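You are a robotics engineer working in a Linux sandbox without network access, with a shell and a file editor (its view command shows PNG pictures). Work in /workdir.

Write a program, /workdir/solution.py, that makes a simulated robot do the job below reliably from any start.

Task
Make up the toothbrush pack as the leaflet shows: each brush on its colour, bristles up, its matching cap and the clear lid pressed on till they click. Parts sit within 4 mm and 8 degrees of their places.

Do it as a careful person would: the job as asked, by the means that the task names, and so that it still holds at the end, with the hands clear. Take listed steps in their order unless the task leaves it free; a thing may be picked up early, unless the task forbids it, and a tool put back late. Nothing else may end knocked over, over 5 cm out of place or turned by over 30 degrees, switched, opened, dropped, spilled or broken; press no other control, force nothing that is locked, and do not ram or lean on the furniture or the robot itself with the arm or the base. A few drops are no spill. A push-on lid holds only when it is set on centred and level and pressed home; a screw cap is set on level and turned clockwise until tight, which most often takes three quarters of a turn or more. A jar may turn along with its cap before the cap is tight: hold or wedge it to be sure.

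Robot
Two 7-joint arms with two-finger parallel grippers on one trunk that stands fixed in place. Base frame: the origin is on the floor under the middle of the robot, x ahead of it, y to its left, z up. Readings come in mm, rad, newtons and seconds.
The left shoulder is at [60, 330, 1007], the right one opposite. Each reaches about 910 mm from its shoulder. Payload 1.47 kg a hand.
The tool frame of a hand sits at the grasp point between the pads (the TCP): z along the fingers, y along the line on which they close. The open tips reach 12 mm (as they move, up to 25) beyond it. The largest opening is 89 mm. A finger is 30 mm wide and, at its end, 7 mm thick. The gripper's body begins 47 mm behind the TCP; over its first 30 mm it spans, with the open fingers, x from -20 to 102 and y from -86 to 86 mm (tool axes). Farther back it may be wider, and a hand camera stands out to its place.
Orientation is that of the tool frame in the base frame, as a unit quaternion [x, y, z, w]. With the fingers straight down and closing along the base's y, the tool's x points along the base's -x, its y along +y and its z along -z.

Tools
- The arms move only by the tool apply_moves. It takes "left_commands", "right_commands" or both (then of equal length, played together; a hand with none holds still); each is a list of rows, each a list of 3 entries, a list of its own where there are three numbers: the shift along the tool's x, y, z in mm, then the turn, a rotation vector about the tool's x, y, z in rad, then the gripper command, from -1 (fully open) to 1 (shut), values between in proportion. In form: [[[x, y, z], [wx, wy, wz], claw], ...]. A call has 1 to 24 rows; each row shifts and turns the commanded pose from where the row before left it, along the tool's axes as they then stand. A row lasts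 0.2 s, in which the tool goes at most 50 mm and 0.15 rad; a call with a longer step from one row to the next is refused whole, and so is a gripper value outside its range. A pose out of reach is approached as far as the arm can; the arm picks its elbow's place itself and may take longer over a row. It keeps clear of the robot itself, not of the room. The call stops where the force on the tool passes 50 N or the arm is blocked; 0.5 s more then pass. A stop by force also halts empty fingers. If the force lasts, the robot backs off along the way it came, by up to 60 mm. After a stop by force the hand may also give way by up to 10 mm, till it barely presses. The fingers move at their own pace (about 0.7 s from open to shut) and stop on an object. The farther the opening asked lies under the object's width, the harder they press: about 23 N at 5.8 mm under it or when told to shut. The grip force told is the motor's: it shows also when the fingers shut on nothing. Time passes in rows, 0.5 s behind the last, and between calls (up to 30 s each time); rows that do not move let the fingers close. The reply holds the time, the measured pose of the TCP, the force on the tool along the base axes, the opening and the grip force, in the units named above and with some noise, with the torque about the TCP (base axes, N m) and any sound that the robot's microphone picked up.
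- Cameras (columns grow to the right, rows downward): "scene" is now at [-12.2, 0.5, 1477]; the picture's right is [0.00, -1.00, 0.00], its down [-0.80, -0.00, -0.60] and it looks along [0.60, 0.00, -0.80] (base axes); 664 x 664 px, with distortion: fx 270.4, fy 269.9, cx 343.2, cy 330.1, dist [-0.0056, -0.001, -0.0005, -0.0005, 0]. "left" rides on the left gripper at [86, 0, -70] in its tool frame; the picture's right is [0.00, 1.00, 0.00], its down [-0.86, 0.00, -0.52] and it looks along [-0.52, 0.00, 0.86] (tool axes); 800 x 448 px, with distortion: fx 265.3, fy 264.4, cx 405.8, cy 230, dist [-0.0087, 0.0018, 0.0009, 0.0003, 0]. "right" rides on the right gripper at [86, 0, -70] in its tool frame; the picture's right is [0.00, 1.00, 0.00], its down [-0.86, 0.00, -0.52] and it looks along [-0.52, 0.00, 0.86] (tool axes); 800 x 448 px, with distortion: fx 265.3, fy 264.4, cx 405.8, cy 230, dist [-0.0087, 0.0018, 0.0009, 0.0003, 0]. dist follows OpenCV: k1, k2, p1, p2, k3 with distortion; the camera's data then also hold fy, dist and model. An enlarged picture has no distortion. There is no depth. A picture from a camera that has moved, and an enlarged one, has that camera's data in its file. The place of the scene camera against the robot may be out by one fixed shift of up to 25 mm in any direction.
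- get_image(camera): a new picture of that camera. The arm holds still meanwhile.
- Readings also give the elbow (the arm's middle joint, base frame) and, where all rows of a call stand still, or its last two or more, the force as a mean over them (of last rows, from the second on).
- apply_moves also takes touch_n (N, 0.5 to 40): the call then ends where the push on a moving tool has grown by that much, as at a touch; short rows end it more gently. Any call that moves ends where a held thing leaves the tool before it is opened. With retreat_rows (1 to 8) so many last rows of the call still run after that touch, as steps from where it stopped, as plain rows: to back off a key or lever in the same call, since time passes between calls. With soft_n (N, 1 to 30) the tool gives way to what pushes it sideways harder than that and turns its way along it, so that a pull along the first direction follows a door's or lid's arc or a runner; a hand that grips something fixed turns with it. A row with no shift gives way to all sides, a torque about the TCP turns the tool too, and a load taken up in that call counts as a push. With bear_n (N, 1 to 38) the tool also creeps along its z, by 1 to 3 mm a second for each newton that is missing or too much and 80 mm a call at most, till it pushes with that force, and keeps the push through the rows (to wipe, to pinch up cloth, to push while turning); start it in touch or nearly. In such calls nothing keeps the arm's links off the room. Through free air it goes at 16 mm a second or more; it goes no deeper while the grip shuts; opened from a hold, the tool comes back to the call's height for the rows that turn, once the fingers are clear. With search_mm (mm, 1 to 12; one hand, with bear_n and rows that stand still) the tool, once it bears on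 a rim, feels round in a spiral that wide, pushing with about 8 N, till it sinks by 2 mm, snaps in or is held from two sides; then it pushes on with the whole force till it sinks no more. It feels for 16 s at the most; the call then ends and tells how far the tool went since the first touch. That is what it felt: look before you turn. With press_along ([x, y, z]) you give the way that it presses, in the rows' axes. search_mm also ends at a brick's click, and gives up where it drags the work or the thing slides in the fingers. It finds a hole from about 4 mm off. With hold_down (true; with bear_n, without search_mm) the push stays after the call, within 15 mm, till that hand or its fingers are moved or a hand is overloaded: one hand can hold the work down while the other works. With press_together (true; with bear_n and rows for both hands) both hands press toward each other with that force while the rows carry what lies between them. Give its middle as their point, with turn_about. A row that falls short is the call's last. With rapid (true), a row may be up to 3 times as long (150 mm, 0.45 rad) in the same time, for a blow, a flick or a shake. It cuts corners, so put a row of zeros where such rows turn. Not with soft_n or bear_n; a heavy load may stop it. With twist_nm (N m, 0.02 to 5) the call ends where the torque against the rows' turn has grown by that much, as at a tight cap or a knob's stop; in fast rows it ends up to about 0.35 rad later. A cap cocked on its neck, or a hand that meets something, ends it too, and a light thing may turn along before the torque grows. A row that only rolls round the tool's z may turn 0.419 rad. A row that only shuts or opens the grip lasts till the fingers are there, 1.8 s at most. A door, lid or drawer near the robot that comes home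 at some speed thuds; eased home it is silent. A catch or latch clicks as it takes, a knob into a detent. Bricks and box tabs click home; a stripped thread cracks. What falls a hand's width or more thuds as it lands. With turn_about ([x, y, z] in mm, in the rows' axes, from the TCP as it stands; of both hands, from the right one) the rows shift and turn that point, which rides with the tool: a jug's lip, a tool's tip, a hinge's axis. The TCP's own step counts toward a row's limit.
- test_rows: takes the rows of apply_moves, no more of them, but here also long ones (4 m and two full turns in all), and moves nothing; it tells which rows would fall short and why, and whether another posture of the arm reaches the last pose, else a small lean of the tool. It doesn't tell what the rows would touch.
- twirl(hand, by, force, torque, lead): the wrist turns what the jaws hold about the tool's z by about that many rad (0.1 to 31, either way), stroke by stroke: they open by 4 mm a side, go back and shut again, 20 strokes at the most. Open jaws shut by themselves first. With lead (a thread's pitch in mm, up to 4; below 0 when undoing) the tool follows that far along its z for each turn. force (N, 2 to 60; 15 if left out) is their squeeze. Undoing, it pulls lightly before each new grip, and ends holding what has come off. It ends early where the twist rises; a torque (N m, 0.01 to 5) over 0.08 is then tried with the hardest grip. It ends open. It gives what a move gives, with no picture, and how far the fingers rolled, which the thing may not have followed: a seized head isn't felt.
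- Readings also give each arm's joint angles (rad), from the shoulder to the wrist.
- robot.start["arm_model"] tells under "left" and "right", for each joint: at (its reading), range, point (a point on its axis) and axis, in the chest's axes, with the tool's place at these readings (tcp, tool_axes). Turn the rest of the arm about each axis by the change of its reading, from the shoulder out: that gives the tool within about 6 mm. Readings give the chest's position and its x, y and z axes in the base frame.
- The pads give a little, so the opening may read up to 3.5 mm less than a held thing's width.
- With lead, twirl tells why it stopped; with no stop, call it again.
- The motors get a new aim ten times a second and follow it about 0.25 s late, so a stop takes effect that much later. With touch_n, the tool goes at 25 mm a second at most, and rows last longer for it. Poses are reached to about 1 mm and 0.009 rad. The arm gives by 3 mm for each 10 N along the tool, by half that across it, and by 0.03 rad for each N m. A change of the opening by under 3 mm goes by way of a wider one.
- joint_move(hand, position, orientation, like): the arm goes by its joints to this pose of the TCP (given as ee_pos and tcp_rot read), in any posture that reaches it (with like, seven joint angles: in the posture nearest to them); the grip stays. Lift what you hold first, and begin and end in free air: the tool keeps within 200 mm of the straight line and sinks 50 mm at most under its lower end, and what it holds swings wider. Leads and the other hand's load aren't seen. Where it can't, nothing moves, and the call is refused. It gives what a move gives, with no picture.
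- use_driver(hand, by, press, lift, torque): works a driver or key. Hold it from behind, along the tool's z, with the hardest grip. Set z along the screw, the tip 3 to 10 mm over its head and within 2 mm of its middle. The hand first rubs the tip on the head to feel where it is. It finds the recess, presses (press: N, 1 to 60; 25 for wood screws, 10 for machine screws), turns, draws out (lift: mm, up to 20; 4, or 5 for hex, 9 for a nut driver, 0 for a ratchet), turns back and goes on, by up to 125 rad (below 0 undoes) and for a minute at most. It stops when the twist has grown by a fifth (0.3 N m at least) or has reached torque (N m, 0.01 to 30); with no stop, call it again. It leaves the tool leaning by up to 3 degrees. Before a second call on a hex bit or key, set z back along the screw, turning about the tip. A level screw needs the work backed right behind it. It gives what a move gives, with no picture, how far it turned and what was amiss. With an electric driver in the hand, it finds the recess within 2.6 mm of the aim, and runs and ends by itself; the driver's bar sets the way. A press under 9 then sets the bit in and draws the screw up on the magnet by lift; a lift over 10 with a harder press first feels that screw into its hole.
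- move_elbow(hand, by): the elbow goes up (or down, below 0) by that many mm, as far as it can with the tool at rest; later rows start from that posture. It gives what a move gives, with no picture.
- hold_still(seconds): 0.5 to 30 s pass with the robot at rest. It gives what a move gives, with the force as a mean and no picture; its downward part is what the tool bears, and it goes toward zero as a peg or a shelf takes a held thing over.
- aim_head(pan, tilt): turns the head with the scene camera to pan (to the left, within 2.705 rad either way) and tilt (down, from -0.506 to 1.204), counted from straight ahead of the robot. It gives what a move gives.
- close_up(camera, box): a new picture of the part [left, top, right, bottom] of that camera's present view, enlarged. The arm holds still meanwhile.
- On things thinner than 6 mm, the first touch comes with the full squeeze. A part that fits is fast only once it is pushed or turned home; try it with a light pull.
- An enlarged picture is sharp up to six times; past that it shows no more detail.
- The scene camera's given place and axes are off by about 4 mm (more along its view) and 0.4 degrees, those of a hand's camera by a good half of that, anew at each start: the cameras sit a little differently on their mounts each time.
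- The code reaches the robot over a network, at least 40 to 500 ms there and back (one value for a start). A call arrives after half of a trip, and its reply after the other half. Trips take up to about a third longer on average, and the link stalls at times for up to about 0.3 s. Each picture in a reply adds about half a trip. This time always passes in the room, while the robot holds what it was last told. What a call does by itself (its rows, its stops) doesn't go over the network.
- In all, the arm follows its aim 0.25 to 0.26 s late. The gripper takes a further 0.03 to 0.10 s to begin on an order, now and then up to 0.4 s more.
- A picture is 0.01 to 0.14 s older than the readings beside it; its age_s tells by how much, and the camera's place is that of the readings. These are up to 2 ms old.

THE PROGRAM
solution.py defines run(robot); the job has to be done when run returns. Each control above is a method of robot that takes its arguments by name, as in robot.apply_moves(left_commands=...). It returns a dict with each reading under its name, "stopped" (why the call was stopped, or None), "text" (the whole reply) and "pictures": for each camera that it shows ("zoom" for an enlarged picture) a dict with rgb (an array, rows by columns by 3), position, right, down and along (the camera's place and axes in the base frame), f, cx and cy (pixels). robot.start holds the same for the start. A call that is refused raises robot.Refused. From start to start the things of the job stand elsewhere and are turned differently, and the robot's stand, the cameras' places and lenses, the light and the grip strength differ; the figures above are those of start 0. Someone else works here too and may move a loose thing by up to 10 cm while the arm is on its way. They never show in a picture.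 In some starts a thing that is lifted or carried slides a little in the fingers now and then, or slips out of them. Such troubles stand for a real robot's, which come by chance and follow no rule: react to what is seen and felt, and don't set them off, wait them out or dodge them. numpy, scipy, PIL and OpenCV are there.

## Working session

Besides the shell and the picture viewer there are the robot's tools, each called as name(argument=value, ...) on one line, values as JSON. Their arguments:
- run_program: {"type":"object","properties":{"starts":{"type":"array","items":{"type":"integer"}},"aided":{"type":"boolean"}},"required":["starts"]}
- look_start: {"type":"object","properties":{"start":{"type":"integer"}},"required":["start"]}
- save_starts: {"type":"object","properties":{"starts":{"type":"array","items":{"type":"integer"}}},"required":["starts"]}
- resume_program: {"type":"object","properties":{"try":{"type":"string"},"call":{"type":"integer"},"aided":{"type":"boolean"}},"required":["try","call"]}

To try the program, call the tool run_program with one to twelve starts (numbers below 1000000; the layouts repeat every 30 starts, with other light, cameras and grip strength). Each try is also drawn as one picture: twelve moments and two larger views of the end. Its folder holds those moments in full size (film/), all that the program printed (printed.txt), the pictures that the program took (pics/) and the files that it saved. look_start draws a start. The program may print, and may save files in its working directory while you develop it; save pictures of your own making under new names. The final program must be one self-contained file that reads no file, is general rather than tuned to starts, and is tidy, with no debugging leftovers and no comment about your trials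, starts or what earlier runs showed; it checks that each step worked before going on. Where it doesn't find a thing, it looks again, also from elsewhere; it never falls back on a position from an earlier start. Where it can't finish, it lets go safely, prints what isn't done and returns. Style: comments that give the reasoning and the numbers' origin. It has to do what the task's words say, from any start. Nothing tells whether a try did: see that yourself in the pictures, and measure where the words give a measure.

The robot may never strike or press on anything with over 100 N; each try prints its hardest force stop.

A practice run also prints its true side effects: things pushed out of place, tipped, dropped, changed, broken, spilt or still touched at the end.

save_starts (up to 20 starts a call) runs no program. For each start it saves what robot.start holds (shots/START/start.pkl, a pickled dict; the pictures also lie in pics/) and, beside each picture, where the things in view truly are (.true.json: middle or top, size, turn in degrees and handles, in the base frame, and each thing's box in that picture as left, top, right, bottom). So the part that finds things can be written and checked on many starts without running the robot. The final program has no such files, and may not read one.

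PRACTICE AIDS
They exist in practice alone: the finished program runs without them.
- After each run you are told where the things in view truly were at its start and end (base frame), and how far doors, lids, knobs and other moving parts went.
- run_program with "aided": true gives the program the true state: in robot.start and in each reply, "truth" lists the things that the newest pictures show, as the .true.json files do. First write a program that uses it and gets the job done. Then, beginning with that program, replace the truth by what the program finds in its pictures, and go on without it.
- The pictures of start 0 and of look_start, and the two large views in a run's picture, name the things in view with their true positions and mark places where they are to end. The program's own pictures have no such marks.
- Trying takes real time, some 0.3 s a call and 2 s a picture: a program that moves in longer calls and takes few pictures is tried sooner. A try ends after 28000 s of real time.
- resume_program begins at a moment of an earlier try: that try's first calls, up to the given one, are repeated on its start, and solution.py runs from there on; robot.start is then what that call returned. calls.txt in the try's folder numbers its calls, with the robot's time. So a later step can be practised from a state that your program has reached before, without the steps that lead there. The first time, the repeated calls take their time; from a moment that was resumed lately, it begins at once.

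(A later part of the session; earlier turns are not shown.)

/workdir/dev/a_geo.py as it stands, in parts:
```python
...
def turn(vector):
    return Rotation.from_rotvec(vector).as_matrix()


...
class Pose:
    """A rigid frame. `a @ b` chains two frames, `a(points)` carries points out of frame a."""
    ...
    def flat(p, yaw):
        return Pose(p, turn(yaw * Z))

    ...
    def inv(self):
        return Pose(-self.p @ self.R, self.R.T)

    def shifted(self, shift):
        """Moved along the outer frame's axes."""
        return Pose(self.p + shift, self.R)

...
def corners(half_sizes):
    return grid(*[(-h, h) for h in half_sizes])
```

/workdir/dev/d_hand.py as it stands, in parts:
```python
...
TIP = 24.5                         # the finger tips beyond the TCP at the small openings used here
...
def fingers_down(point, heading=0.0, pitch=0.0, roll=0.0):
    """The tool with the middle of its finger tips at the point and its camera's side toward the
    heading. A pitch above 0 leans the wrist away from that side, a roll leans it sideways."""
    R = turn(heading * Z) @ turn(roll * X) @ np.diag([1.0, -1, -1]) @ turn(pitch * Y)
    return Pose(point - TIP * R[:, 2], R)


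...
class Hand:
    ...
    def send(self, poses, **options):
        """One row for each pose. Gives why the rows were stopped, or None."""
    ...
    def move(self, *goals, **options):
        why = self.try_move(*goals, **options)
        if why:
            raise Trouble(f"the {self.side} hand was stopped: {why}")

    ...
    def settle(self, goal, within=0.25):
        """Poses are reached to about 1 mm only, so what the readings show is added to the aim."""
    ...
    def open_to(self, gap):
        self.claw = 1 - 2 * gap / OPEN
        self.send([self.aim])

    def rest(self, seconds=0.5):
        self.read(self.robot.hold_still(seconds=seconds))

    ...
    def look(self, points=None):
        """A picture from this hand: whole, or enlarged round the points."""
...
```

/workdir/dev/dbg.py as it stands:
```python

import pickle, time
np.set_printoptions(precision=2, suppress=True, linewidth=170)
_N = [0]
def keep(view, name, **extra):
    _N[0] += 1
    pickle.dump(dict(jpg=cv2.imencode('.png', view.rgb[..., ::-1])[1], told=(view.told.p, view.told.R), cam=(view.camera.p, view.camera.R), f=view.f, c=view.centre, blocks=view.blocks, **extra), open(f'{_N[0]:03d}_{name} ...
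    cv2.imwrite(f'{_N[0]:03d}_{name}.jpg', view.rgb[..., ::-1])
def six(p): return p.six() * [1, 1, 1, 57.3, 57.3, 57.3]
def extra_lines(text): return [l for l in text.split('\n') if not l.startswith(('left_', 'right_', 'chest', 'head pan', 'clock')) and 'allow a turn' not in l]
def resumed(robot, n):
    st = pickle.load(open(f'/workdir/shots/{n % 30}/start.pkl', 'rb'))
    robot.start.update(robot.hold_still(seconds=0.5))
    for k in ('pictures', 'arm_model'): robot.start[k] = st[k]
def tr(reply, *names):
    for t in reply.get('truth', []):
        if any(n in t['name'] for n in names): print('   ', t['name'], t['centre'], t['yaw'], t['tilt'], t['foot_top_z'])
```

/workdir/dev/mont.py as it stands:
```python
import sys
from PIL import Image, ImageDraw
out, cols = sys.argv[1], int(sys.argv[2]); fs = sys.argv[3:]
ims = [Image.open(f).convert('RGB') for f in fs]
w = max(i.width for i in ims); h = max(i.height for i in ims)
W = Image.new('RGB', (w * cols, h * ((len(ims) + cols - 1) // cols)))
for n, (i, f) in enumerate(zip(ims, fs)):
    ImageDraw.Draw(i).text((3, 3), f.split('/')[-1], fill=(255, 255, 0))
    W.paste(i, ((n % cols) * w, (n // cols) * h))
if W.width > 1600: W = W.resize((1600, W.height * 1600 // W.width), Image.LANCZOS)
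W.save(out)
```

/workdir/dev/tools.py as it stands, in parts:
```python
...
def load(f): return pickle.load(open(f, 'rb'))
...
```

View /workdir/m1.png

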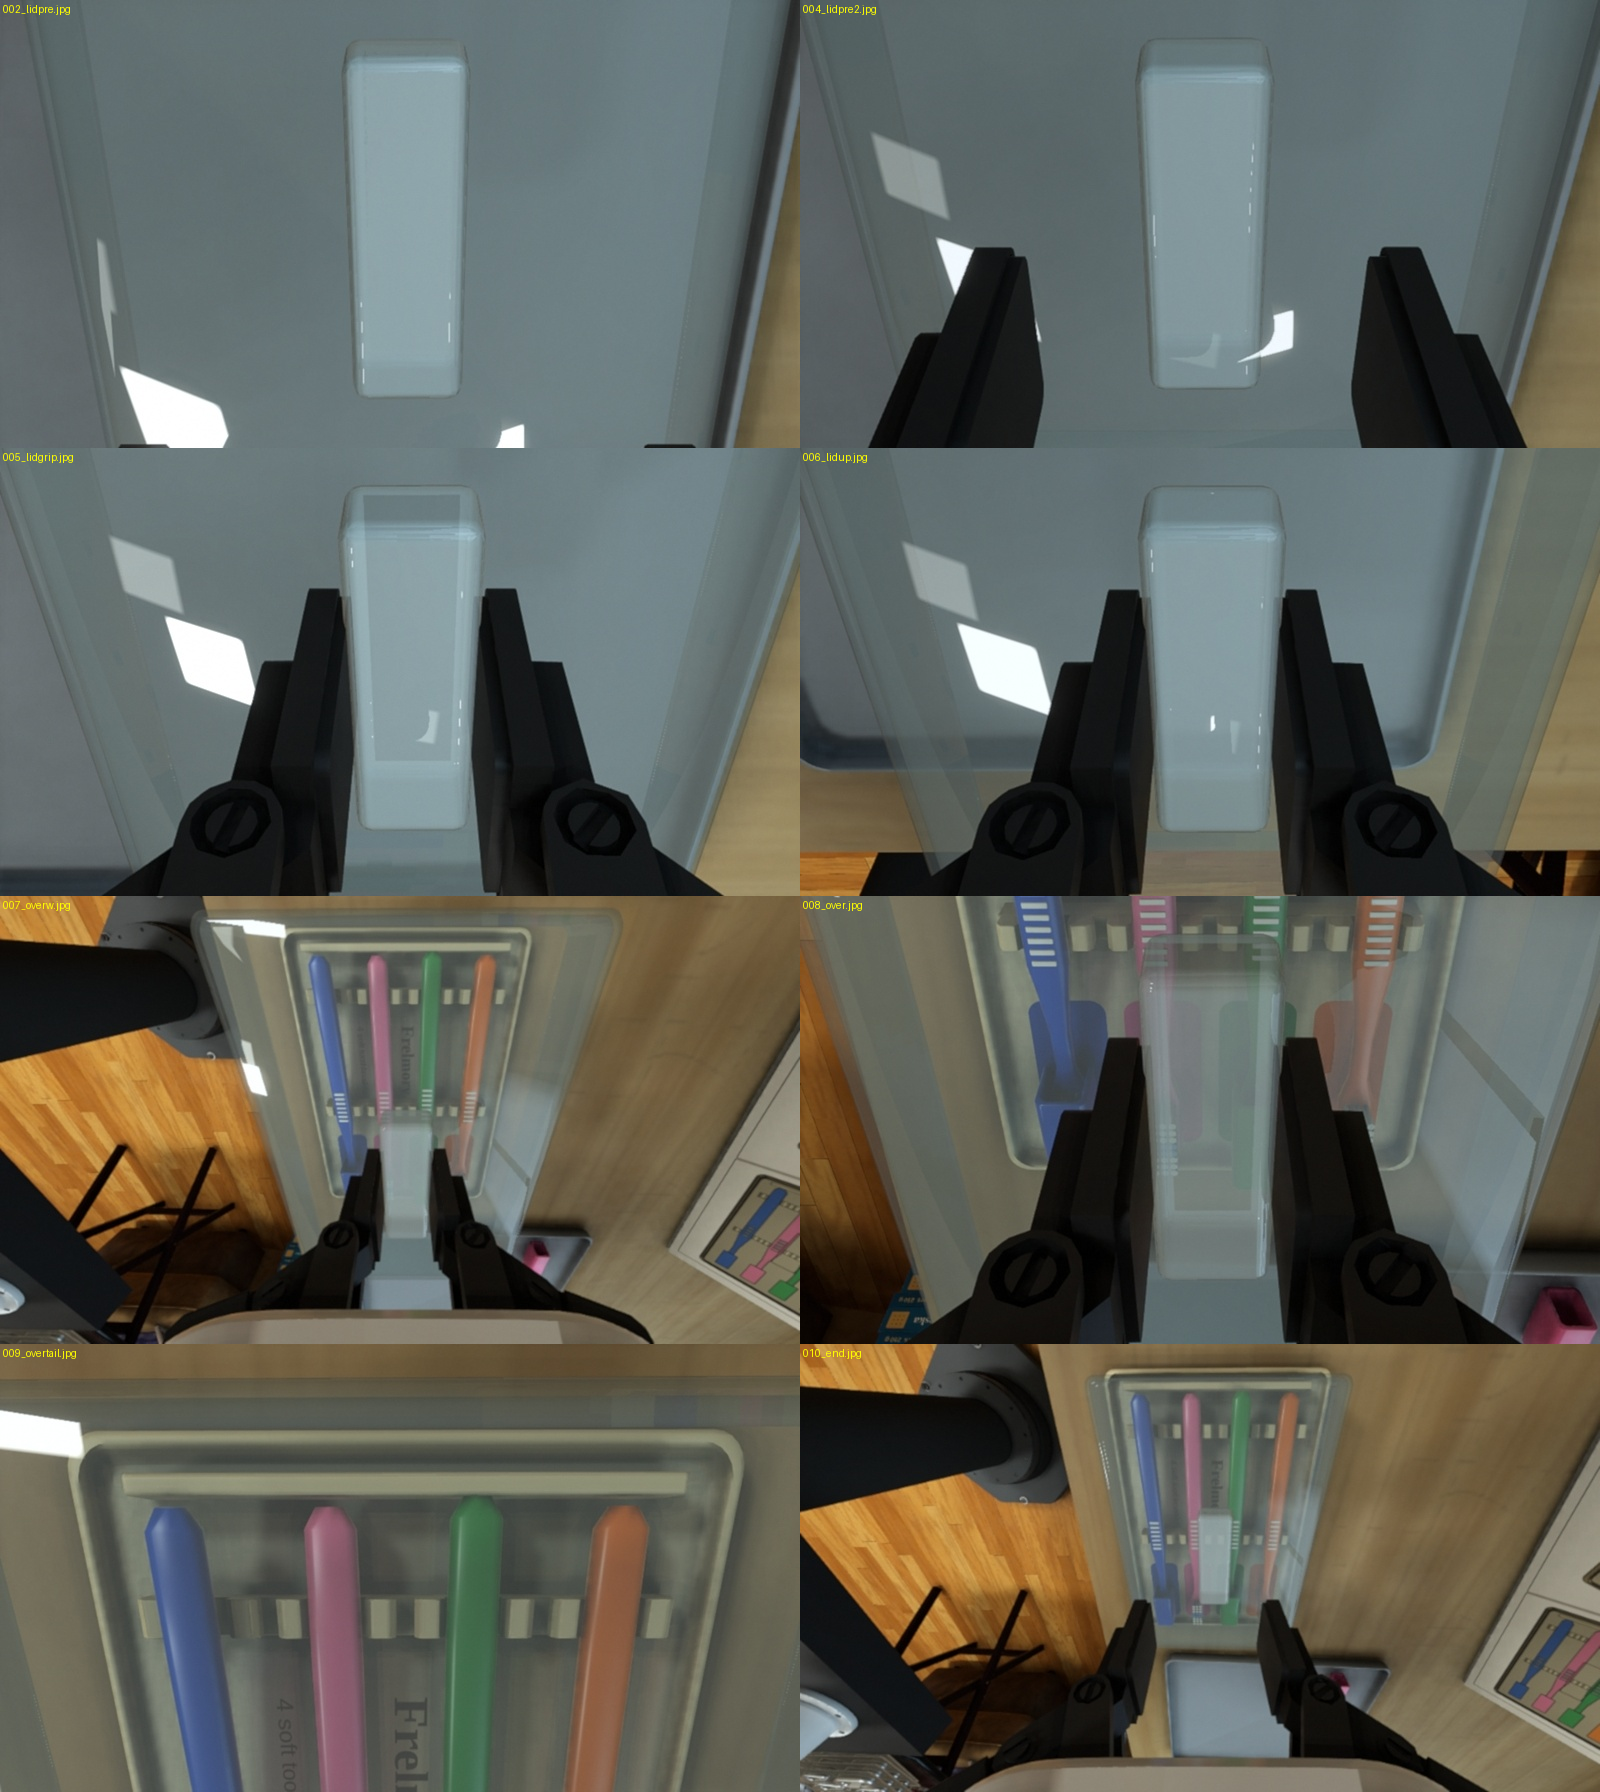

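```bash
cd /workdir && cat > dev/e3.py <<'EOF'

def run(robot):
    resumed(robot, 2)
    L, R = Hand(robot, 'left'), Hand(robot, 'right')
    R.mount = np.array([-0.0039, 1.5087, -3.375, 0.000229, -0.00162, -0.00095])
    bR = Pose.flat([653.32, -23.82, 743.96], np.radians(-87.93))
    lid = Pose.flat([733, -334, 744], 0)
    d = pickle.load(open('/workdir/runs/012_start2/005_lidgrip.pkl', 'rb'))
    held = Pose(*d['tool']).inv() @ lid
    R.claw = 1
    def at(dz, dx=0, dy=0, dyaw=0): return bR @ Pose.flat([dx, dy, dz], np.pi + np.radians(dyaw)) @ held.inv()
    for off in ((0, 0, 0),):
        print('offset', off)
        R.move(at(24, *off), step=10); R.settle(at(24, *off))
        for dz in (20, 16, 13, 10, 8, 7, 6, 5, 4, 3, 2, 1, 0, -1, -2, -3, -4, -5, -6, -7, -8, -9, -10):
            R.send([at(dz, *off)] * 4)
            print('  dz', dz, six(Pose.flat([0, 0, 0], np.pi).inv() @ bR.inv() @ R.pose @ held), R.force, extra_lines(R.text))
            if R.force[2] > (6 if any(off) else 30) or 'heard' in R.text: break
        rep = robot.get_image(camera='right'); tr(rep, 'lid', 'base', 'green', 'blue')
        if 'heard' in R.text: break
    R.aim = R.pose
    R.move(R.aim.shifted(8 * Z), step=2); R.rest(2); print('lifted', R.force)
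    rep = robot.get_image(camera='right'); tr(rep, 'lid', 'base', 'green', 'blue')
    R.move(R.aim.shifted(-8 * Z), step=2)
    R.open_to(50); R.move(R.aim.shifted(80 * Z))
    keep(R.look(), 'end')
    rep = robot.get_image(camera='right'); tr(rep, 'lid', 'base', 'green', 'blue')
EOF
cat dev/a_geo.py dev/b_view.py dev/c_model.py dev/d_hand.py dev/dbg.py dev/e3.py > solution.py
```

```text
(no output)
```

resume_program(try="012_start2", call=311, aided=true)

```text
start 2: the program ran to its end; ended at 488 s after 38 calls; force stops 0; side effects: none; picture: runs/013_start2/film.png
truly, at the start (base frame, mm): toothbrush pack base middle [646.0, -26.0, 750.0], turned -87.0 degrees; blue toothbrush middle [750.0, 290.0, 763.0], turned 178.0 degrees; pink toothbrush middle [650.0, 294.0, 763.0], turned 178.0 degrees; green toothbrush middle [800.0, 287.0, 763.0], turned 178.0 degrees; orange toothbrush middle [700.0, 292.0, 763.0], turned 178.0 degrees; blue brush cap middle [708.0, -217.0, 754.0], turned 180.0 degrees; pink brush cap middle [808.0, -217.0, 754.0], turned 180.0 degrees; green brush cap middle [658.0, -217.0, 754.0], turned 180.0 degrees; orange brush cap middle [758.0, -217.0, 754.0], turned 180.0 degrees; pack lid middle [733.0, -334.0, 769.0], turned 0.0 degrees
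truly, at the end (base frame, mm): toothbrush pack base middle [659.0, -22.0, 750.0], turned -88.0 degrees; blue toothbrush middle [613.0, -23.0, 762.0], turned -178.0 degrees; pink toothbrush middle [643.0, -22.0, 761.0], turned -178.0 degrees; green toothbrush middle [675.0, -20.0, 762.0], turned -178.0 degrees; orange toothbrush middle [705.0, -20.0, 761.0], turned -178.0 degrees; blue brush cap middle [615.0, -101.0, 756.0], turned -178.0 degrees; pink brush cap middle [808.0, -217.0, 754.0], turned 180.0 degrees; green brush cap middle [677.0, -98.0, 756.0], turned -178.0 degrees; orange brush cap middle [758.0, -217.0, 754.0], turned 180.0 degrees; pack lid middle [658.0, -22.0, 771.0], turned 92.0 degrees; cap tray middle [733.0, -297.0, 747.0], turned -90.0 degrees; toothbrush tray middle [725.0, 289.0, 747.0], turned -93.0 degrees; toothbrush pack leaflet middle [1024.0, 13.0, 873.0], turned -80.0 degrees
3 11.23 -0.89  0.03 -0.27] [-1.95 -0.88  5.38] []
  dz 7 [ 1.34 -1.23 10.83 -0.89  0.03 -0.27] [-0.87 -0.03  5.11] []
  dz 6 [ 1.44 -1.33 10.83 -0.89  0.03 -0.27] [-1.42 -1.31  5.93] []
  dz 5 [ 1.69 -2.04 10.73 -0.89 -0.13 -0.27] [-2.72 -0.48  7.96] []
  dz 4 [ 1.58 -2.13 10.53 -0.89 -0.13 -0.27] [-2.35 -0.52  8.01] []
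  dz 3 [ 1.58 -2.13 10.53 -0.89 -0.13 -0.27] [-1.54  0.66  9.13] []
  dz 2 [ 1.58 -2.23 10.53 -0.89 -0.13 -0.27] [-2.13  0.2  10.03] []
  dz 1 [ 1.58 -2.31 10.33 -1.05 -0.13 -0.27] [-1.09 -0.25 11.04] []
  dz 0 [ 1.58 -2.21 10.13 -1.05 -0.13 -0.27] [-1.62 -0.22 12.28] []
  dz -1 [ 1.58 -2.31 10.13 -1.05 -0.13 -0.27] [-1.68 -0.4  12.21] []
  dz -2 [ 1.95 -3.22 10.03 -1.05 -0.13 -0.27] [-2.96 -0.97 14.14] []
  dz -3 [ 2.29 -3.53  9.72 -1.06 -0.45 -0.27] [-2.41 -0.7  14.63] []
  dz -4 [ 2.3  -3.81  9.63 -1.22 -0.28 -0.27] [-4.14 -1.29 16.68] []
  dz -5 [ 2.3  -3.81  9.53 -1.22 -0.28 -0.27] [-1.45  0.06 16.5 ] []
  dz -6 [ 2.19 -4.11  9.53 -1.22 -0.28 -0.27] [-4.48 -0.92 19.02] []
  dz -7 [ 2.29 -4.11  9.53 -1.22 -0.28 -0.27] [-2.79 -0.71 18.97] []
  dz -8 [ 2.38 -4.31  9.53 -1.22 -0.28 -0.27] [-4.55 -2.57 21.66] []
  dz -9 [ 2.48 -4.52  9.53 -1.22 -0.28 -0.27] [-4.77 -1.38 22.5 ] []
  dz -10 [ 2.68 -4.52  9.63 -1.22 -0.28 -0.27] [-5.52 -1.89 24.08] []
    toothbrush pack base [659.0, -21.0, 750.0] -88.0 0 [740.0, 761.0]
    blue toothbrush [613.0, -23.0, 762.0] -178.0 96 [745.0, 779.0]
    green toothbrush [675.0, -20.0, 762.0] -178.0 96 [745.0, 780.0]
    blue brush cap [616.0, -101.0, 756.0] -178.0 96 [744.0, 767.0]
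    green brush cap [678.0, -97.0, 756.0] -178.0 96 [744.0, 767.0]
    pack lid [659.0, -21.0, 772.0] 91.0 3 [744.0, 800.0]
lifted [-0.59  0.34 14.35]
    toothbrush pack base [659.0, -21.0, 750.0] -88.0 0 [740.0, 761.0]
    blue toothbrush [613.0, -23.0, 762.0] -178.0 96 [745.0, 779.0]
    green toothbrush [675.0, -20.0, 762.0] -178.0 96 [745.0, 780.0]
    blue brush cap [616.0, -101.0, 756.0] -178.0 96 [744.0, 767.0]
    green brush cap [678.0, -97.0, 756.0] -178.0 96 [744.0, 767.0]
    pack lid [659.0, -22.0, 772.0] 91.0 2 [744.0, 800.0]
    toothbrush pack base [659.0, -22.0, 750.0] -88.0 0 [740.0, 761.0]
    blue toothbrush [613.0, -23.0, 762.0] -178.0 96 [745.0, 779.0]
    green toothbrush [675.0, -20.0, 762.0] -178.0 96 [745.0, 780.0]
    blue brush cap [615.0, -101.0, 756.0] -178.0 96 [744.0, 767.0]
    green brush cap [677.0, -98.0, 756.0] -178.0 96 [744.0, 768.0]
    pack lid [658.0, -22.0, 771.0] 92.0 0 [746.0, 796.0]
```

```bash
cd /workdir && r=runs/013_start2; head -8 $r/printed.txt; python3 - <<'EOF'
import pickle
d=pickle.load(open('/workdir/runs/012_start2/005_lidgrip.pkl','rb')); print(d['tool'])
EOF
python3 dev/mont.py m1.png 2 $r/001_end.jpg $(ls $r/pics/*right.png | tail -4 | head -3)
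```

```text
offset (0, 0, 0)
  dz 20 [ 0.15 -0.08 20.13 -0.24 -0.14 -0.27] [-0.12  0.   -0.16] []
  dz 16 [-0.15  0.03 15.83 -0.24 -0.14 -0.27] [-0.18 -0.26 -0.53] []
  dz 13 [-0.15  0.13 12.63 -0.24 -0.14 -0.27] [-0.05  0.09 -0.32] []
  dz 10 [ 0.65 -1.12 11.93 -0.8   0.11 -0.27] [ 0.02 -0.51  2.12] []
  dz 8 [ 1.33 -1.53 11.23 -0.89  0.03 -0.27] [-1.95 -0.88  5.38] []
  dz 7 [ 1.34 -1.23 10.83 -0.89  0.03 -0.27] [-0.87 -0.03  5.11] []
  dz 6 [ 1.44 -1.33 10.83 -0.89  0.03 -0.27] [-1.42 -1.31  5.93] []
(array([ 734.1, -335.1,  806.1]), array([[ 9.9997400e-01, -5.9999220e-03, -3.9999480e-03],
       [-5.9999220e-03, -9.9998200e-01,  1.1999844e-05],
       [-3.9999480e-03,  1.1999844e-05, -9.9999200e-01]]))
```

View /workdir/m1.png

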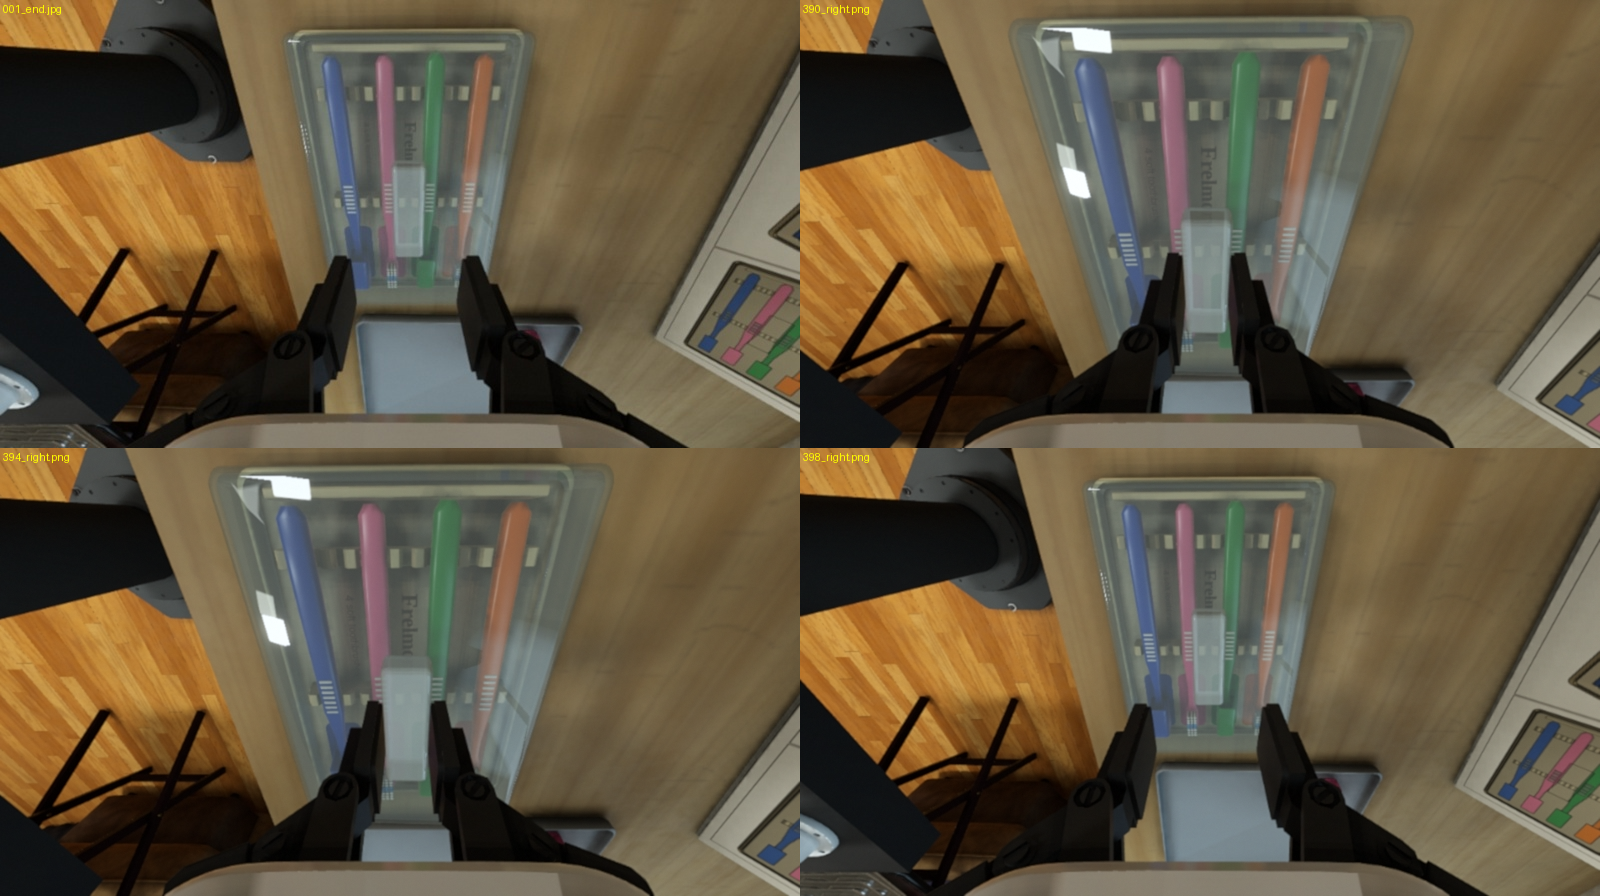

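```bash
cd /workdir && tail -n 1 runs/013_start2/calls.txt; cat > dev/e3.py <<'EOF'

def run(robot):
    resumed(robot, 2)
    L, R = Hand(robot, 'left'), Hand(robot, 'right')
    R.mount = np.array([-0.0039, 1.5087, -3.375, 0.000229, -0.00162, -0.00095])
    bR = Pose.flat([658.5, -22, 743.96], np.radians(-88))
    keep(R.look(bR(corners((110, 75, 20)) + [0, 0, 20])), 'loose', tool=(R.pose.p, R.pose.R))
    R.claw = 1
    g = fingers_down(bR([0, 0, 60]), np.pi / 2)
    R.move(g); R.settle(g, 0.7)
    for dz in range(56, 20, -2):
        R.send([fingers_down(bR([0, 0, dz]), np.pi / 2)] * 4)
        print('  dz', dz, bR.inv()(R.pose(TIP * Z)), R.force, extra_lines(R.text))
        if R.force[2] > 35 or 'heard' in R.text: break
    rep = robot.get_image(camera='right'); tr(rep, 'lid', 'base', 'green', 'blue')
    R.move(g.shifted(60 * Z), step=5)
    keep(R.look(bR(corners((110, 75, 20)) + [0, 0, 20])), 'pressed', tool=(R.pose.p, R.pose.R))
    rep = robot.get_image(camera='right'); tr(rep, 'lid', 'base', 'green', 'blue')
EOF
cat dev/a_geo.py dev/b_view.py dev/c_model.py dev/d_hand.py dev/dbg.py dev/e3.py > solution.py
```

```text
349 488.0 s get_image
```

resume_program(try="013_start2", call=349, aided=true)

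```text
start 2: the program ran to its end; ended at 511 s after 17 calls; force stops 0; side effects: none; picture: runs/014_start2/film.png
truly, at the start (base frame, mm): toothbrush pack base middle [646.0, -26.0, 750.0], turned -87.0 degrees; blue toothbrush middle [750.0, 290.0, 763.0], turned 178.0 degrees; pink toothbrush middle [650.0, 294.0, 763.0], turned 178.0 degrees; green toothbrush middle [800.0, 287.0, 763.0], turned 178.0 degrees; orange toothbrush middle [700.0, 292.0, 763.0], turned 178.0 degrees; blue brush cap middle [708.0, -217.0, 754.0], turned 180.0 degrees; pink brush cap middle [808.0, -217.0, 754.0], turned 180.0 degrees; green brush cap middle [658.0, -217.0, 754.0], turned 180.0 degrees; orange brush cap middle [758.0, -217.0, 754.0], turned 180.0 degrees; pack lid middle [733.0, -334.0, 769.0], turned 0.0 degrees
truly, at the end (base frame, mm): toothbrush pack base middle [660.0, -21.0, 750.0], turned -88.0 degrees; blue toothbrush middle [614.0, -23.0, 762.0], turned -178.0 degrees; pink toothbrush middle [645.0, -21.0, 761.0], turned -178.0 degrees; green toothbrush middle [676.0, -20.0, 762.0], turned -178.0 degrees; orange toothbrush middle [706.0, -19.0, 761.0], turned -179.0 degrees; blue brush cap middle [616.0, -100.0, 756.0], turned -178.0 degrees; pink brush cap middle [808.0, -217.0, 754.0], turned 180.0 degrees; green brush cap middle [678.0, -97.0, 756.0], turned -178.0 degrees; orange brush cap middle [758.0, -217.0, 754.0], turned 180.0 degrees; pack lid middle [660.0, -21.0, 769.0], turned 92.0 degrees; cap tray middle [733.0, -297.0, 747.0], turned -90.0 degrees; toothbrush tray middle [725.0, 289.0, 747.0], turned -93.0 degrees; toothbrush pack leaflet middle [1024.0, 13.0, 873.0], turned -80.0 degrees
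  dz 56 [ 0.01  0.33 55.04] [0.1  0.02 0.04] []
  dz 54 [-0.06  1.03 52.44] [-0.15  0.35 -0.04] []
  dz 52 [-0.25  1.34 51.34] [-0.41 -0.3   1.29] []
  dz 50 [-0.24  1.61 51.34] [-0.72 -0.48  3.49] []
  dz 48 [-0.44  1.82 51.34] [-1.91 -0.79  6.05] []
  dz 46 [-0.71  2.5  51.04] [-2.17 -1.19  9.07] []
  dz 44 [-0.74  2.73 51.04] [-3.27 -1.13 11.8 ] []
  dz 42 [-1.5   3.83 51.14] [-2.64 -1.43 13.68] []
  dz 40 [-1.31  3.72 50.14] [-4.67 -2.16 15.5 ] ['heard: snap']
    toothbrush pack base [661.0, -21.0, 750.0] -88.0 0 [740.0, 761.0]
    blue toothbrush [615.0, -22.0, 762.0] -178.0 95 [745.0, 779.0]
    green toothbrush [677.0, -19.0, 762.0] -178.0 96 [745.0, 780.0]
    blue brush cap [617.0, -100.0, 756.0] -178.0 96 [744.0, 767.0]
    green brush cap [679.0, -97.0, 756.0] -178.0 96 [744.0, 767.0]
    pack lid [661.0, -21.0, 769.0] 92.0 0 [744.0, 794.0]
    toothbrush pack base [660.0, -21.0, 750.0] -88.0 0 [740.0, 761.0]
    blue toothbrush [614.0, -23.0, 762.0] -178.0 95 [745.0, 779.0]
    green toothbrush [676.0, -20.0, 762.0] -178.0 96 [745.0, 780.0]
    blue brush cap [616.0, -100.0, 756.0] -178.0 96 [744.0, 767.0]
    green brush cap [678.0, -97.0, 756.0] -178.0 96 [744.0, 768.0]
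    pack lid [660.0, -21.0, 769.0] 92.0 0 [744.0, 794.0]
```

```bash
cd /workdir && tail -n 1 runs/014_start2/calls.txt; cat > dev/e3.py <<'EOF'

def run(robot):
    resumed(robot, 2)
    L, R = Hand(robot, 'left'), Hand(robot, 'right')
    bR = Pose.flat([660, -21, 743.96], np.radians(-88))
    def show(): tr(robot.get_image(camera='right'), 'base', 'green t', 'blue t', 'pink t')
    R.open_to(50)
    g = fingers_down(bR([0, 0, 40]), bR.yaw + np.pi, 0.25)
    R.move(g.shifted(30 * Z)); R.settle(g.shifted(30 * Z), 0.7); R.move(g, step=10); R.open_to(0); print(R.gap)
    edge = bR @ Pose([-107, 0, -4])
    def tilt(a): return edge @ Pose(R=turn(-a * Y)) @ edge.inv() @ g
    last = 0
    for a in (0.15, 0.25, 0.35, 0.45, 0.55):
        R.send([tilt(b) for b in np.arange(last, a + 1e-6, 0.025)] + [tilt(a)] * 4); last = a
        print(a, R.force, extra_lines(R.text)); show()
    R.send([tilt(b) for b in np.arange(a, 0.05, -0.025)] + [tilt(b) for b in np.arange(0.05, -0.001, -0.01)] + [g] * 3); print(R.force); show()
    R.open_to(50); show()
    R.move(g.shifted(60 * Z), step=10)
    R.rest(20); show()
EOF
cat dev/a_geo.py dev/b_view.py dev/c_model.py dev/d_hand.py dev/dbg.py dev/e3.py > solution.py
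```

```text
366 511.1 s get_image
```

resume_program(try="014_start2", call=366, aided=true)

```text
start 2: the program ran to its end; ended at 560 s after 23 calls; force stops 0; side effects: none; picture: runs/015_start2/film.png
truly, at the start (base frame, mm): toothbrush pack base middle [646.0, -26.0, 750.0], turned -87.0 degrees; blue toothbrush middle [750.0, 290.0, 763.0], turned 178.0 degrees; pink toothbrush middle [650.0, 294.0, 763.0], turned 178.0 degrees; green toothbrush middle [800.0, 287.0, 763.0], turned 178.0 degrees; orange toothbrush middle [700.0, 292.0, 763.0], turned 178.0 degrees; blue brush cap middle [708.0, -217.0, 754.0], turned 180.0 degrees; pink brush cap middle [808.0, -217.0, 754.0], turned 180.0 degrees; green brush cap middle [658.0, -217.0, 754.0], turned 180.0 degrees; orange brush cap middle [758.0, -217.0, 754.0], turned 180.0 degrees; pack lid middle [733.0, -334.0, 769.0], turned 0.0 degrees
truly, at the end (base frame, mm): toothbrush pack base middle [659.0, -6.0, 750.0], turned -88.0 degrees; blue toothbrush middle [613.0, -2.0, 762.0], turned -178.0 degrees; pink toothbrush middle [644.0, -12.0, 761.0], turned -177.0 degrees; green toothbrush middle [675.0, -6.0, 762.0], turned -177.0 degrees; orange toothbrush middle [705.0, -4.0, 761.0], turned -178.0 degrees; blue brush cap middle [616.0, -79.0, 758.0], turned -178.0 degrees; pink brush cap middle [808.0, -217.0, 754.0], turned 180.0 degrees; green brush cap middle [678.0, -84.0, 756.0], turned -177.0 degrees; orange brush cap middle [758.0, -217.0, 754.0], turned 180.0 degrees; pack lid middle [659.0, -6.0, 769.0], turned 92.0 degrees; cap tray middle [733.0, -297.0, 747.0], turned -90.0 degrees; toothbrush tray middle [725.0, 289.0, 747.0], turned -93.0 degrees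; toothbrush pack leaflet middle [1024.0, 13.0, 873.0], turned -80.0 degrees
21.8
0.15 [-0.2  -0.25  0.3 ] []
    toothbrush pack base [659.0, -18.0, 765.0] -88.0 8 [740.0, 791.0]
    blue toothbrush [613.0, -18.0, 777.0] -178.0 87 [765.0, 790.0]
    pink toothbrush [644.0, -16.0, 776.0] -178.0 82 [755.0, 797.0]
    green toothbrush [675.0, -15.0, 777.0] -178.0 88 [765.0, 789.0]
0.25 [-0.41  0.05 -0.65] []
    toothbrush pack base [660.0, -14.0, 776.0] -88.0 14 [740.0, 811.0]
    blue toothbrush [613.0, -14.0, 787.0] -178.0 82 [766.0, 809.0]
    pink toothbrush [644.0, -12.0, 786.0] -178.0 76 [756.0, 816.0]
    green toothbrush [675.0, -10.0, 787.0] -178.0 82 [766.0, 808.0]
0.35 [-0.2  -0.06 -1.9 ] []
    toothbrush pack base [659.0, -11.0, 786.0] -88.0 20 [740.0, 832.0]
    blue toothbrush [613.0, -9.0, 797.0] -178.0 76 [767.0, 828.0]
    pink toothbrush [644.0, -5.0, 795.0] -178.0 70 [756.0, 834.0]
    green toothbrush [675.0, -4.0, 796.0] -178.0 73 [760.0, 831.0]
0.45 [-0.01 -0.16 -0.7 ] []
    toothbrush pack base [659.0, -5.0, 795.0] -88.0 25 [740.0, 851.0]
    blue toothbrush [612.0, 6.0, 803.0] -178.0 69 [763.0, 843.0]
    pink toothbrush [643.0, 2.0, 804.0] -177.0 65 [757.0, 851.0]
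    green toothbrush [674.0, 3.0, 804.0] -178.0 67 [761.0, 848.0]
0.55 [-0.7 -0.7 -0.1] ['right hand out of reach, approached as far as the arm can: row 3 (row 3: the arm is stretched; short by 4.0 mm and 0.035 rad)']
    toothbrush pack base [658.0, -4.0, 797.0] -88.0 27 [740.0, 854.0]
    blue toothbrush [612.0, 7.0, 805.0] -178.0 68 [763.0, 847.0]
    pink toothbrush [643.0, 2.0, 806.0] -177.0 63 [757.0, 854.0]
    green toothbrush [674.0, 3.0, 806.0] -178.0 66 [761.0, 852.0]
[ 0.7  0.5 -1.7]
    toothbrush pack base [659.0, -4.0, 797.0] -88.0 26 [740.0, 854.0]
    blue toothbrush [612.0, 7.0, 804.0] -178.0 68 [763.0, 846.0]
    pink toothbrush [643.0, 2.0, 805.0] -177.0 64 [757.0, 854.0]
    green toothbrush [674.0, 4.0, 806.0] -178.0 66 [761.0, 851.0]
    toothbrush pack base [659.0, -6.0, 750.0] -88.0 0 [740.0, 761.0]
    blue toothbrush [613.0, -2.0, 762.0] -178.0 94 [747.0, 778.0]
    pink toothbrush [644.0, -12.0, 761.0] -177.0 90 [753.0, 769.0]
    green toothbrush [675.0, -6.0, 762.0] -177.0 95 [745.0, 779.0]
    toothbrush pack base [659.0, -6.0, 750.0] -88.0 0 [740.0, 761.0]
    blue toothbrush [613.0, -2.0, 762.0] -178.0 94 [747.0, 778.0]
    pink toothbrush [644.0, -12.0, 761.0] -177.0 90 [753.0, 769.0]
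    green toothbrush [675.0, -6.0, 762.0] -177.0 95 [745.0, 779.0]
```

```bash
cd /workdir && cat runs/015_start2/printed.txt
```

```text
21.8
0.15 [-0.2  -0.25  0.3 ] []
    toothbrush pack base [659.0, -18.0, 765.0] -88.0 8 [740.0, 791.0]
    blue toothbrush [613.0, -18.0, 777.0] -178.0 87 [765.0, 790.0]
    pink toothbrush [644.0, -16.0, 776.0] -178.0 82 [755.0, 797.0]
    green toothbrush [675.0, -15.0, 777.0] -178.0 88 [765.0, 789.0]
0.25 [-0.41  0.05 -0.65] []
    toothbrush pack base [660.0, -14.0, 776.0] -88.0 14 [740.0, 811.0]
    blue toothbrush [613.0, -14.0, 787.0] -178.0 82 [766.0, 809.0]
    pink toothbrush [644.0, -12.0, 786.0] -178.0 76 [756.0, 816.0]
    green toothbrush [675.0, -10.0, 787.0] -178.0 82 [766.0, 808.0]
0.35 [-0.2  -0.06 -1.9 ] []
    toothbrush pack base [659.0, -11.0, 786.0] -88.0 20 [740.0, 832.0]
    blue toothbrush [613.0, -9.0, 797.0] -178.0 76 [767.0, 828.0]
    pink toothbrush [644.0, -5.0, 795.0] -178.0 70 [756.0, 834.0]
    green toothbrush [675.0, -4.0, 796.0] -178.0 73 [760.0, 831.0]
0.45 [-0.01 -0.16 -0.7 ] []
    toothbrush pack base [659.0, -5.0, 795.0] -88.0 25 [740.0, 851.0]
    blue toothbrush [612.0, 6.0, 803.0] -178.0 69 [763.0, 843.0]
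    pink toothbrush [643.0, 2.0, 804.0] -177.0 65 [757.0, 851.0]
    green toothbrush [674.0, 3.0, 804.0] -178.0 67 [761.0, 848.0]
0.55 [-0.7 -0.7 -0.1] ['right hand out of reach, approached as far as the arm can: row 3 (row 3: the arm is stretched; short by 4.0 mm and 0.035 rad)']
    toothbrush pack base [658.0, -4.0, 797.0] -88.0 27 [740.0, 854.0]
    blue toothbrush [612.0, 7.0, 805.0] -178.0 68 [763.0, 847.0]
    pink toothbrush [643.0, 2.0, 806.0] -177.0 63 [757.0, 854.0]
    green toothbrush [674.0, 3.0, 806.0] -178.0 66 [761.0, 852.0]
[ 0.7  0.5 -1.7]
    toothbrush pack base [659.0, -4.0, 797.0] -88.0 26 [740.0, 854.0]
    blue toothbrush [612.0, 7.0, 804.0] -178.0 68 [763.0, 846.0]
    pink toothbrush [643.0, 2.0, 805.0] -177.0 64 [757.0, 854.0]
    green toothbrush [674.0, 4.0, 806.0] -178.0 66 [761.0, 851.0]
    toothbrush pack base [659.0, -6.0, 750.0] -88.0 0 [740.0, 761.0]
    blue toothbrush [613.0, -2.0, 762.0] -178.0 94 [747.0, 778.0]
    pink toothbrush [644.0, -12.0, 761.0] -177.0 90 [753.0, 769.0]
    green toothbrush [675.0, -6.0, 762.0] -177.0 95 [745.0, 779.0]
    toothbrush pack base [659.0, -6.0, 750.0] -88.0 0 [740.0, 761.0]
    blue toothbrush [613.0, -2.0, 762.0] -178.0 94 [747.0, 778.0]
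    pink toothbrush [644.0, -12.0, 761.0] -177.0 90 [753.0, 769.0]
    green toothbrush [675.0, -6.0, 762.0] -177.0 95 [745.0, 779.0]
```

```bash
cd /workdir && cat > dev/e3.py <<'EOF'

def run(robot):
    resumed(robot, 2)
    L, R = Hand(robot, 'left'), Hand(robot, 'right')
    R.mount = np.array([-0.0039, 1.5087, -3.375, 0.000229, -0.00162, -0.00095])
    def show(): tr(robot.get_image(camera='right'), 'base', 'green t', 'lid')
    bR = Pose.flat([653.32, -23.82, 743.96], np.radians(-87.93))
    lid = Pose.flat([733, -335.1, 744], 0)
    d = pickle.load(open('/workdir/runs/012_start2/005_lidgrip.pkl', 'rb'))
    held = Pose(*d['tool']).inv() @ lid
    R.claw = 1
    show()
    def at(dz, dx=0, dy=0, dyaw=0): return bR @ Pose.flat([dx, dy, dz], np.pi + np.radians(dyaw)) @ held.inv()
    def where(): return six(Pose.flat([0, 0, 0], np.pi).inv() @ bR.inv() @ R.pose @ held)
    R.move(at(24), step=10); R.settle(at(24), 0.5); print(where()); show()
    why = R.send([at(z) for z in np.arange(23, -1, -1.0)], touch_n=1.5); print(why, where(), R.force, extra_lines(R.text)); show()
    R.open_to(32); show()
    R.move(R.aim.shifted(30 * Z), step=10)
    R.claw = 1
    g = fingers_down(bR([0, 0, 62]), np.pi / 2)
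    R.move(g); R.settle(g, 0.7)
    for dz in range(58, 20, -2):
        R.send([fingers_down(bR([0, 0, dz]), np.pi / 2)] * 2)
        print('  dz', dz, bR.inv()(R.pose(TIP * Z)), R.force, extra_lines(R.text))
        if dz % 6 == 0 and 'heard' not in R.text: show()
        if R.force[2] > 35 or 'heard' in R.text: break
    show()
    R.move(g, step=3)
    show()
EOF
cat dev/a_geo.py dev/b_view.py dev/c_model.py dev/d_hand.py dev/dbg.py dev/e3.py > solution.py
```

```text
(no output)
```

resume_program(try="012_start2", call=311, aided=true)

```text
start 2: the program ran to its end; ended at 467 s after 31 calls; force stops 0; side effects: none; picture: runs/016_start2/film.png
truly, at the start (base frame, mm): toothbrush pack base middle [646.0, -26.0, 750.0], turned -87.0 degrees; blue toothbrush middle [750.0, 290.0, 763.0], turned 178.0 degrees; pink toothbrush middle [650.0, 294.0, 763.0], turned 178.0 degrees; green toothbrush middle [800.0, 287.0, 763.0], turned 178.0 degrees; orange toothbrush middle [700.0, 292.0, 763.0], turned 178.0 degrees; blue brush cap middle [708.0, -217.0, 754.0], turned 180.0 degrees; pink brush cap middle [808.0, -217.0, 754.0], turned 180.0 degrees; green brush cap middle [658.0, -217.0, 754.0], turned 180.0 degrees; orange brush cap middle [758.0, -217.0, 754.0], turned 180.0 degrees; pack lid middle [733.0, -334.0, 769.0], turned 0.0 degrees
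truly, at the end (base frame, mm): toothbrush pack base middle [654.0, -23.0, 750.0], turned -88.0 degrees; blue toothbrush middle [607.0, -25.0, 762.0], turned -178.0 degrees; pink toothbrush middle [638.0, -23.0, 761.0], turned -178.0 degrees; green toothbrush middle [669.0, -21.0, 762.0], turned -178.0 degrees; orange toothbrush middle [700.0, -21.0, 761.0], turned -178.0 degrees; blue brush cap middle [609.0, -103.0, 756.0], turned -178.0 degrees; pink brush cap middle [808.0, -217.0, 754.0], turned 180.0 degrees; green brush cap middle [672.0, -99.0, 756.0], turned -178.0 degrees; orange brush cap middle [758.0, -217.0, 754.0], turned 180.0 degrees; pack lid middle [654.0, -23.0, 769.0], turned 92.0 degrees; cap tray middle [733.0, -297.0, 747.0], turned -90.0 degrees; toothbrush tray middle [725.0, 289.0, 747.0], turned -93.0 degrees; toothbrush pack leaflet middle [1024.0, 13.0, 873.0], turned -80.0 degrees
    toothbrush pack base [654.0, -24.0, 750.0] -88.0 0 [740.0, 761.0]
    green toothbrush [669.0, -21.0, 761.0] -178.0 90 [753.0, 770.0]
    pack lid [655.0, -24.0, 817.0] 92.0 0 [791.0, 843.0]
[ 0.64  0.04 23.65  0.17  0.25 -0.27]
    toothbrush pack base [654.0, -24.0, 750.0] -88.0 0 [740.0, 761.0]
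    green toothbrush [669.0, -21.0, 761.0] -178.0 90 [753.0, 770.0]
    pack lid [653.0, -23.0, 786.0] 91.0 0 [761.0, 811.0]
stopped in row 14 (right hand): the force on the tool changed by as much as was asked; the commanded pose now lies on the row's line, as far along as the tool got [ 0.15  0.55 12.74  0.25  0.17 -0.27] [-0.3  0.7 -0.3] ["stopped in row 14 (right hand): the force on the tool changed by as much as was asked; the commanded pose now lies on the row's line, as far along as the tool got"]
    toothbrush pack base [654.0, -24.0, 750.0] -88.0 0 [740.0, 761.0]
    green toothbrush [669.0, -22.0, 762.0] -178.0 96 [745.0, 780.0]
    pack lid [653.0, -24.0, 775.0] 91.0 0 [750.0, 800.0]
    toothbrush pack base [654.0, -24.0, 750.0] -88.0 0 [740.0, 761.0]
    green toothbrush [669.0, -22.0, 762.0] -178.0 96 [745.0, 780.0]
    pack lid [653.0, -24.0, 773.0] 91.0 2 [746.0, 801.0]
  dz 58 [ 1.05  0.31 58.74] [-0.1  0.4 -0.1] []
  dz 56 [ 1.52  0.23 55.74] [ 0.1 -0.1  0. ] []
  dz 54 [ 1.52  0.33 54.24] [ 0.4 -1.   0.6] []
    toothbrush pack base [654.0, -24.0, 750.0] -88.0 0 [740.0, 761.0]
    green toothbrush [669.0, -22.0, 762.0] -178.0 96 [745.0, 780.0]
    pack lid [653.0, -24.0, 773.0] 91.0 2 [746.0, 801.0]
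  dz 52 [ 1.4   0.56 54.14] [-0.8 -0.4  1.4] []
  dz 50 [ 1.4   0.76 54.04] [-2.3 -0.2  5.2] []
  dz 48 [ 0.99  1.15 53.94] [-0.7  0.4  7.5] []
    toothbrush pack base [654.0, -24.0, 750.0] -88.0 0 [740.0, 761.0]
    green toothbrush [669.0, -22.0, 762.0] -178.0 96 [745.0, 780.0]
    pack lid [653.0, -23.0, 773.0] 92.0 2 [746.0, 800.0]
  dz 46 [ 0.75  2.03 53.74] [-0.6 -0.6  8.3] []
  dz 44 [ 0.78  0.96 50.34] [-1.7 -0.8  7.5] ['heard: snap']
    toothbrush pack base [654.0, -23.0, 750.0] -88.0 0 [740.0, 761.0]
    green toothbrush [669.0, -21.0, 762.0] -178.0 96 [745.0, 780.0]
    pack lid [654.0, -23.0, 769.0] 92.0 0 [744.0, 794.0]
    toothbrush pack base [654.0, -23.0, 750.0] -88.0 0 [740.0, 761.0]
    green toothbrush [669.0, -21.0, 762.0] -178.0 96 [745.0, 780.0]
    pack lid [654.0, -23.0, 769.0] 92.0 0 [744.0, 794.0]
```

```bash
cd /workdir && head -24 runs/016_start2/printed.txt
```

```text
    toothbrush pack base [654.0, -24.0, 750.0] -88.0 0 [740.0, 761.0]
    green toothbrush [669.0, -21.0, 761.0] -178.0 90 [753.0, 770.0]
    pack lid [655.0, -24.0, 817.0] 92.0 0 [791.0, 843.0]
[ 0.64  0.04 23.65  0.17  0.25 -0.27]
    toothbrush pack base [654.0, -24.0, 750.0] -88.0 0 [740.0, 761.0]
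    green toothbrush [669.0, -21.0, 761.0] -178.0 90 [753.0, 770.0]
    pack lid [653.0, -23.0, 786.0] 91.0 0 [761.0, 811.0]
stopped in row 14 (right hand): the force on the tool changed by as much as was asked; the commanded pose now lies on the row's line, as far along as the tool got [ 0.15  0.55 12.74  0.25  0.17 -0.27] [-0.3  0.7 -0.3] ["stopped in row 14 (right hand): the force on the tool changed by as much as was asked; the commanded pose now lies on the row's line, as far along as the tool got"]
    toothbrush pack base [654.0, -24.0, 750.0] -88.0 0 [740.0, 761.0]
    green toothbrush [669.0, -22.0, 762.0] -178.0 96 [745.0, 780.0]
    pack lid [653.0, -24.0, 775.0] 91.0 0 [750.0, 800.0]
    toothbrush pack base [654.0, -24.0, 750.0] -88.0 0 [740.0, 761.0]
    green toothbrush [669.0, -22.0, 762.0] -178.0 96 [745.0, 780.0]
    pack lid [653.0, -24.0, 773.0] 91.0 2 [746.0, 801.0]
  dz 58 [ 1.05  0.31 58.74] [-0.1  0.4 -0.1] []
  dz 56 [ 1.52  0.23 55.74] [ 0.1 -0.1  0. ] []
  dz 54 [ 1.52  0.33 54.24] [ 0.4 -1.   0.6] []
    toothbrush pack base [654.0, -24.0, 750.0] -88.0 0 [740.0, 761.0]
    green toothbrush [669.0, -22.0, 762.0] -178.0 96 [745.0, 780.0]
    pack lid [653.0, -24.0, 773.0] 91.0 2 [746.0, 801.0]
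  dz 52 [ 1.4   0.56 54.14] [-0.8 -0.4  1.4] []
  dz 50 [ 1.4   0.76 54.04] [-2.3 -0.2  5.2] []
  dz 48 [ 0.99  1.15 53.94] [-0.7  0.4  7.5] []
    toothbrush pack base [654.0, -24.0, 750.0] -88.0 0 [740.0, 761.0]
```

```bash
cd /workdir && cat > dev/e3.py <<'EOF'

def run(robot):
    resumed(robot, 2)
    L, R = Hand(robot, 'left'), Hand(robot, 'right')
    def show(s): print(s); tr(robot.get_image(camera='left'), 'base', 'green t', 'blue t')
    bR = Pose.flat([653.32, -23.82, 743.96], np.radians(-87.93))
    L.claw = 1
    g = fingers_down(bR([-35, 0, 35]), bR.yaw)
    L.move(L.aim.shifted(40 * Z), g.shifted(40 * Z)); L.settle(g.shifted(40 * Z), 0.6); L.move(g); L.settle(g, 0.6); show('before')
    why = L.send([g.shifted(-z * Z) for z in np.arange(2, 42, 1.7)], touch_n=1.5); print(why, bR.inv()(L.pose(TIP * Z)), L.force); show('touched')
    L.send([L.aim.shifted(-z * Z) for z in np.arange(1, 12, 1.)]); print(bR.inv()(L.pose(TIP * Z)), L.force); show('pressed')
    L.move(g, step=5); show('left')
    for colour, y in (('blue', -46.5), ('green', 15.5)):
        g = fingers_down(bR([-35, y, 35]), bR.yaw)
        L.move(g); L.settle(g, 0.6)
        L.move(g.shifted(-20 * Z), step=4); print(L.force); show('flattened ' + colour)
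        L.move(L.aim.shifted(-6 * bR.R[:, 0]), step=1); print(L.force); show('drawn')
        L.move(L.aim.shifted(6 * Z), step=1); L.move(L.aim.shifted(20 * Z), step=5); show('lifted')
EOF
cat dev/a_geo.py dev/b_view.py dev/c_model.py dev/d_hand.py dev/dbg.py dev/e3.py > solution.py
```

```text
(no output)
```

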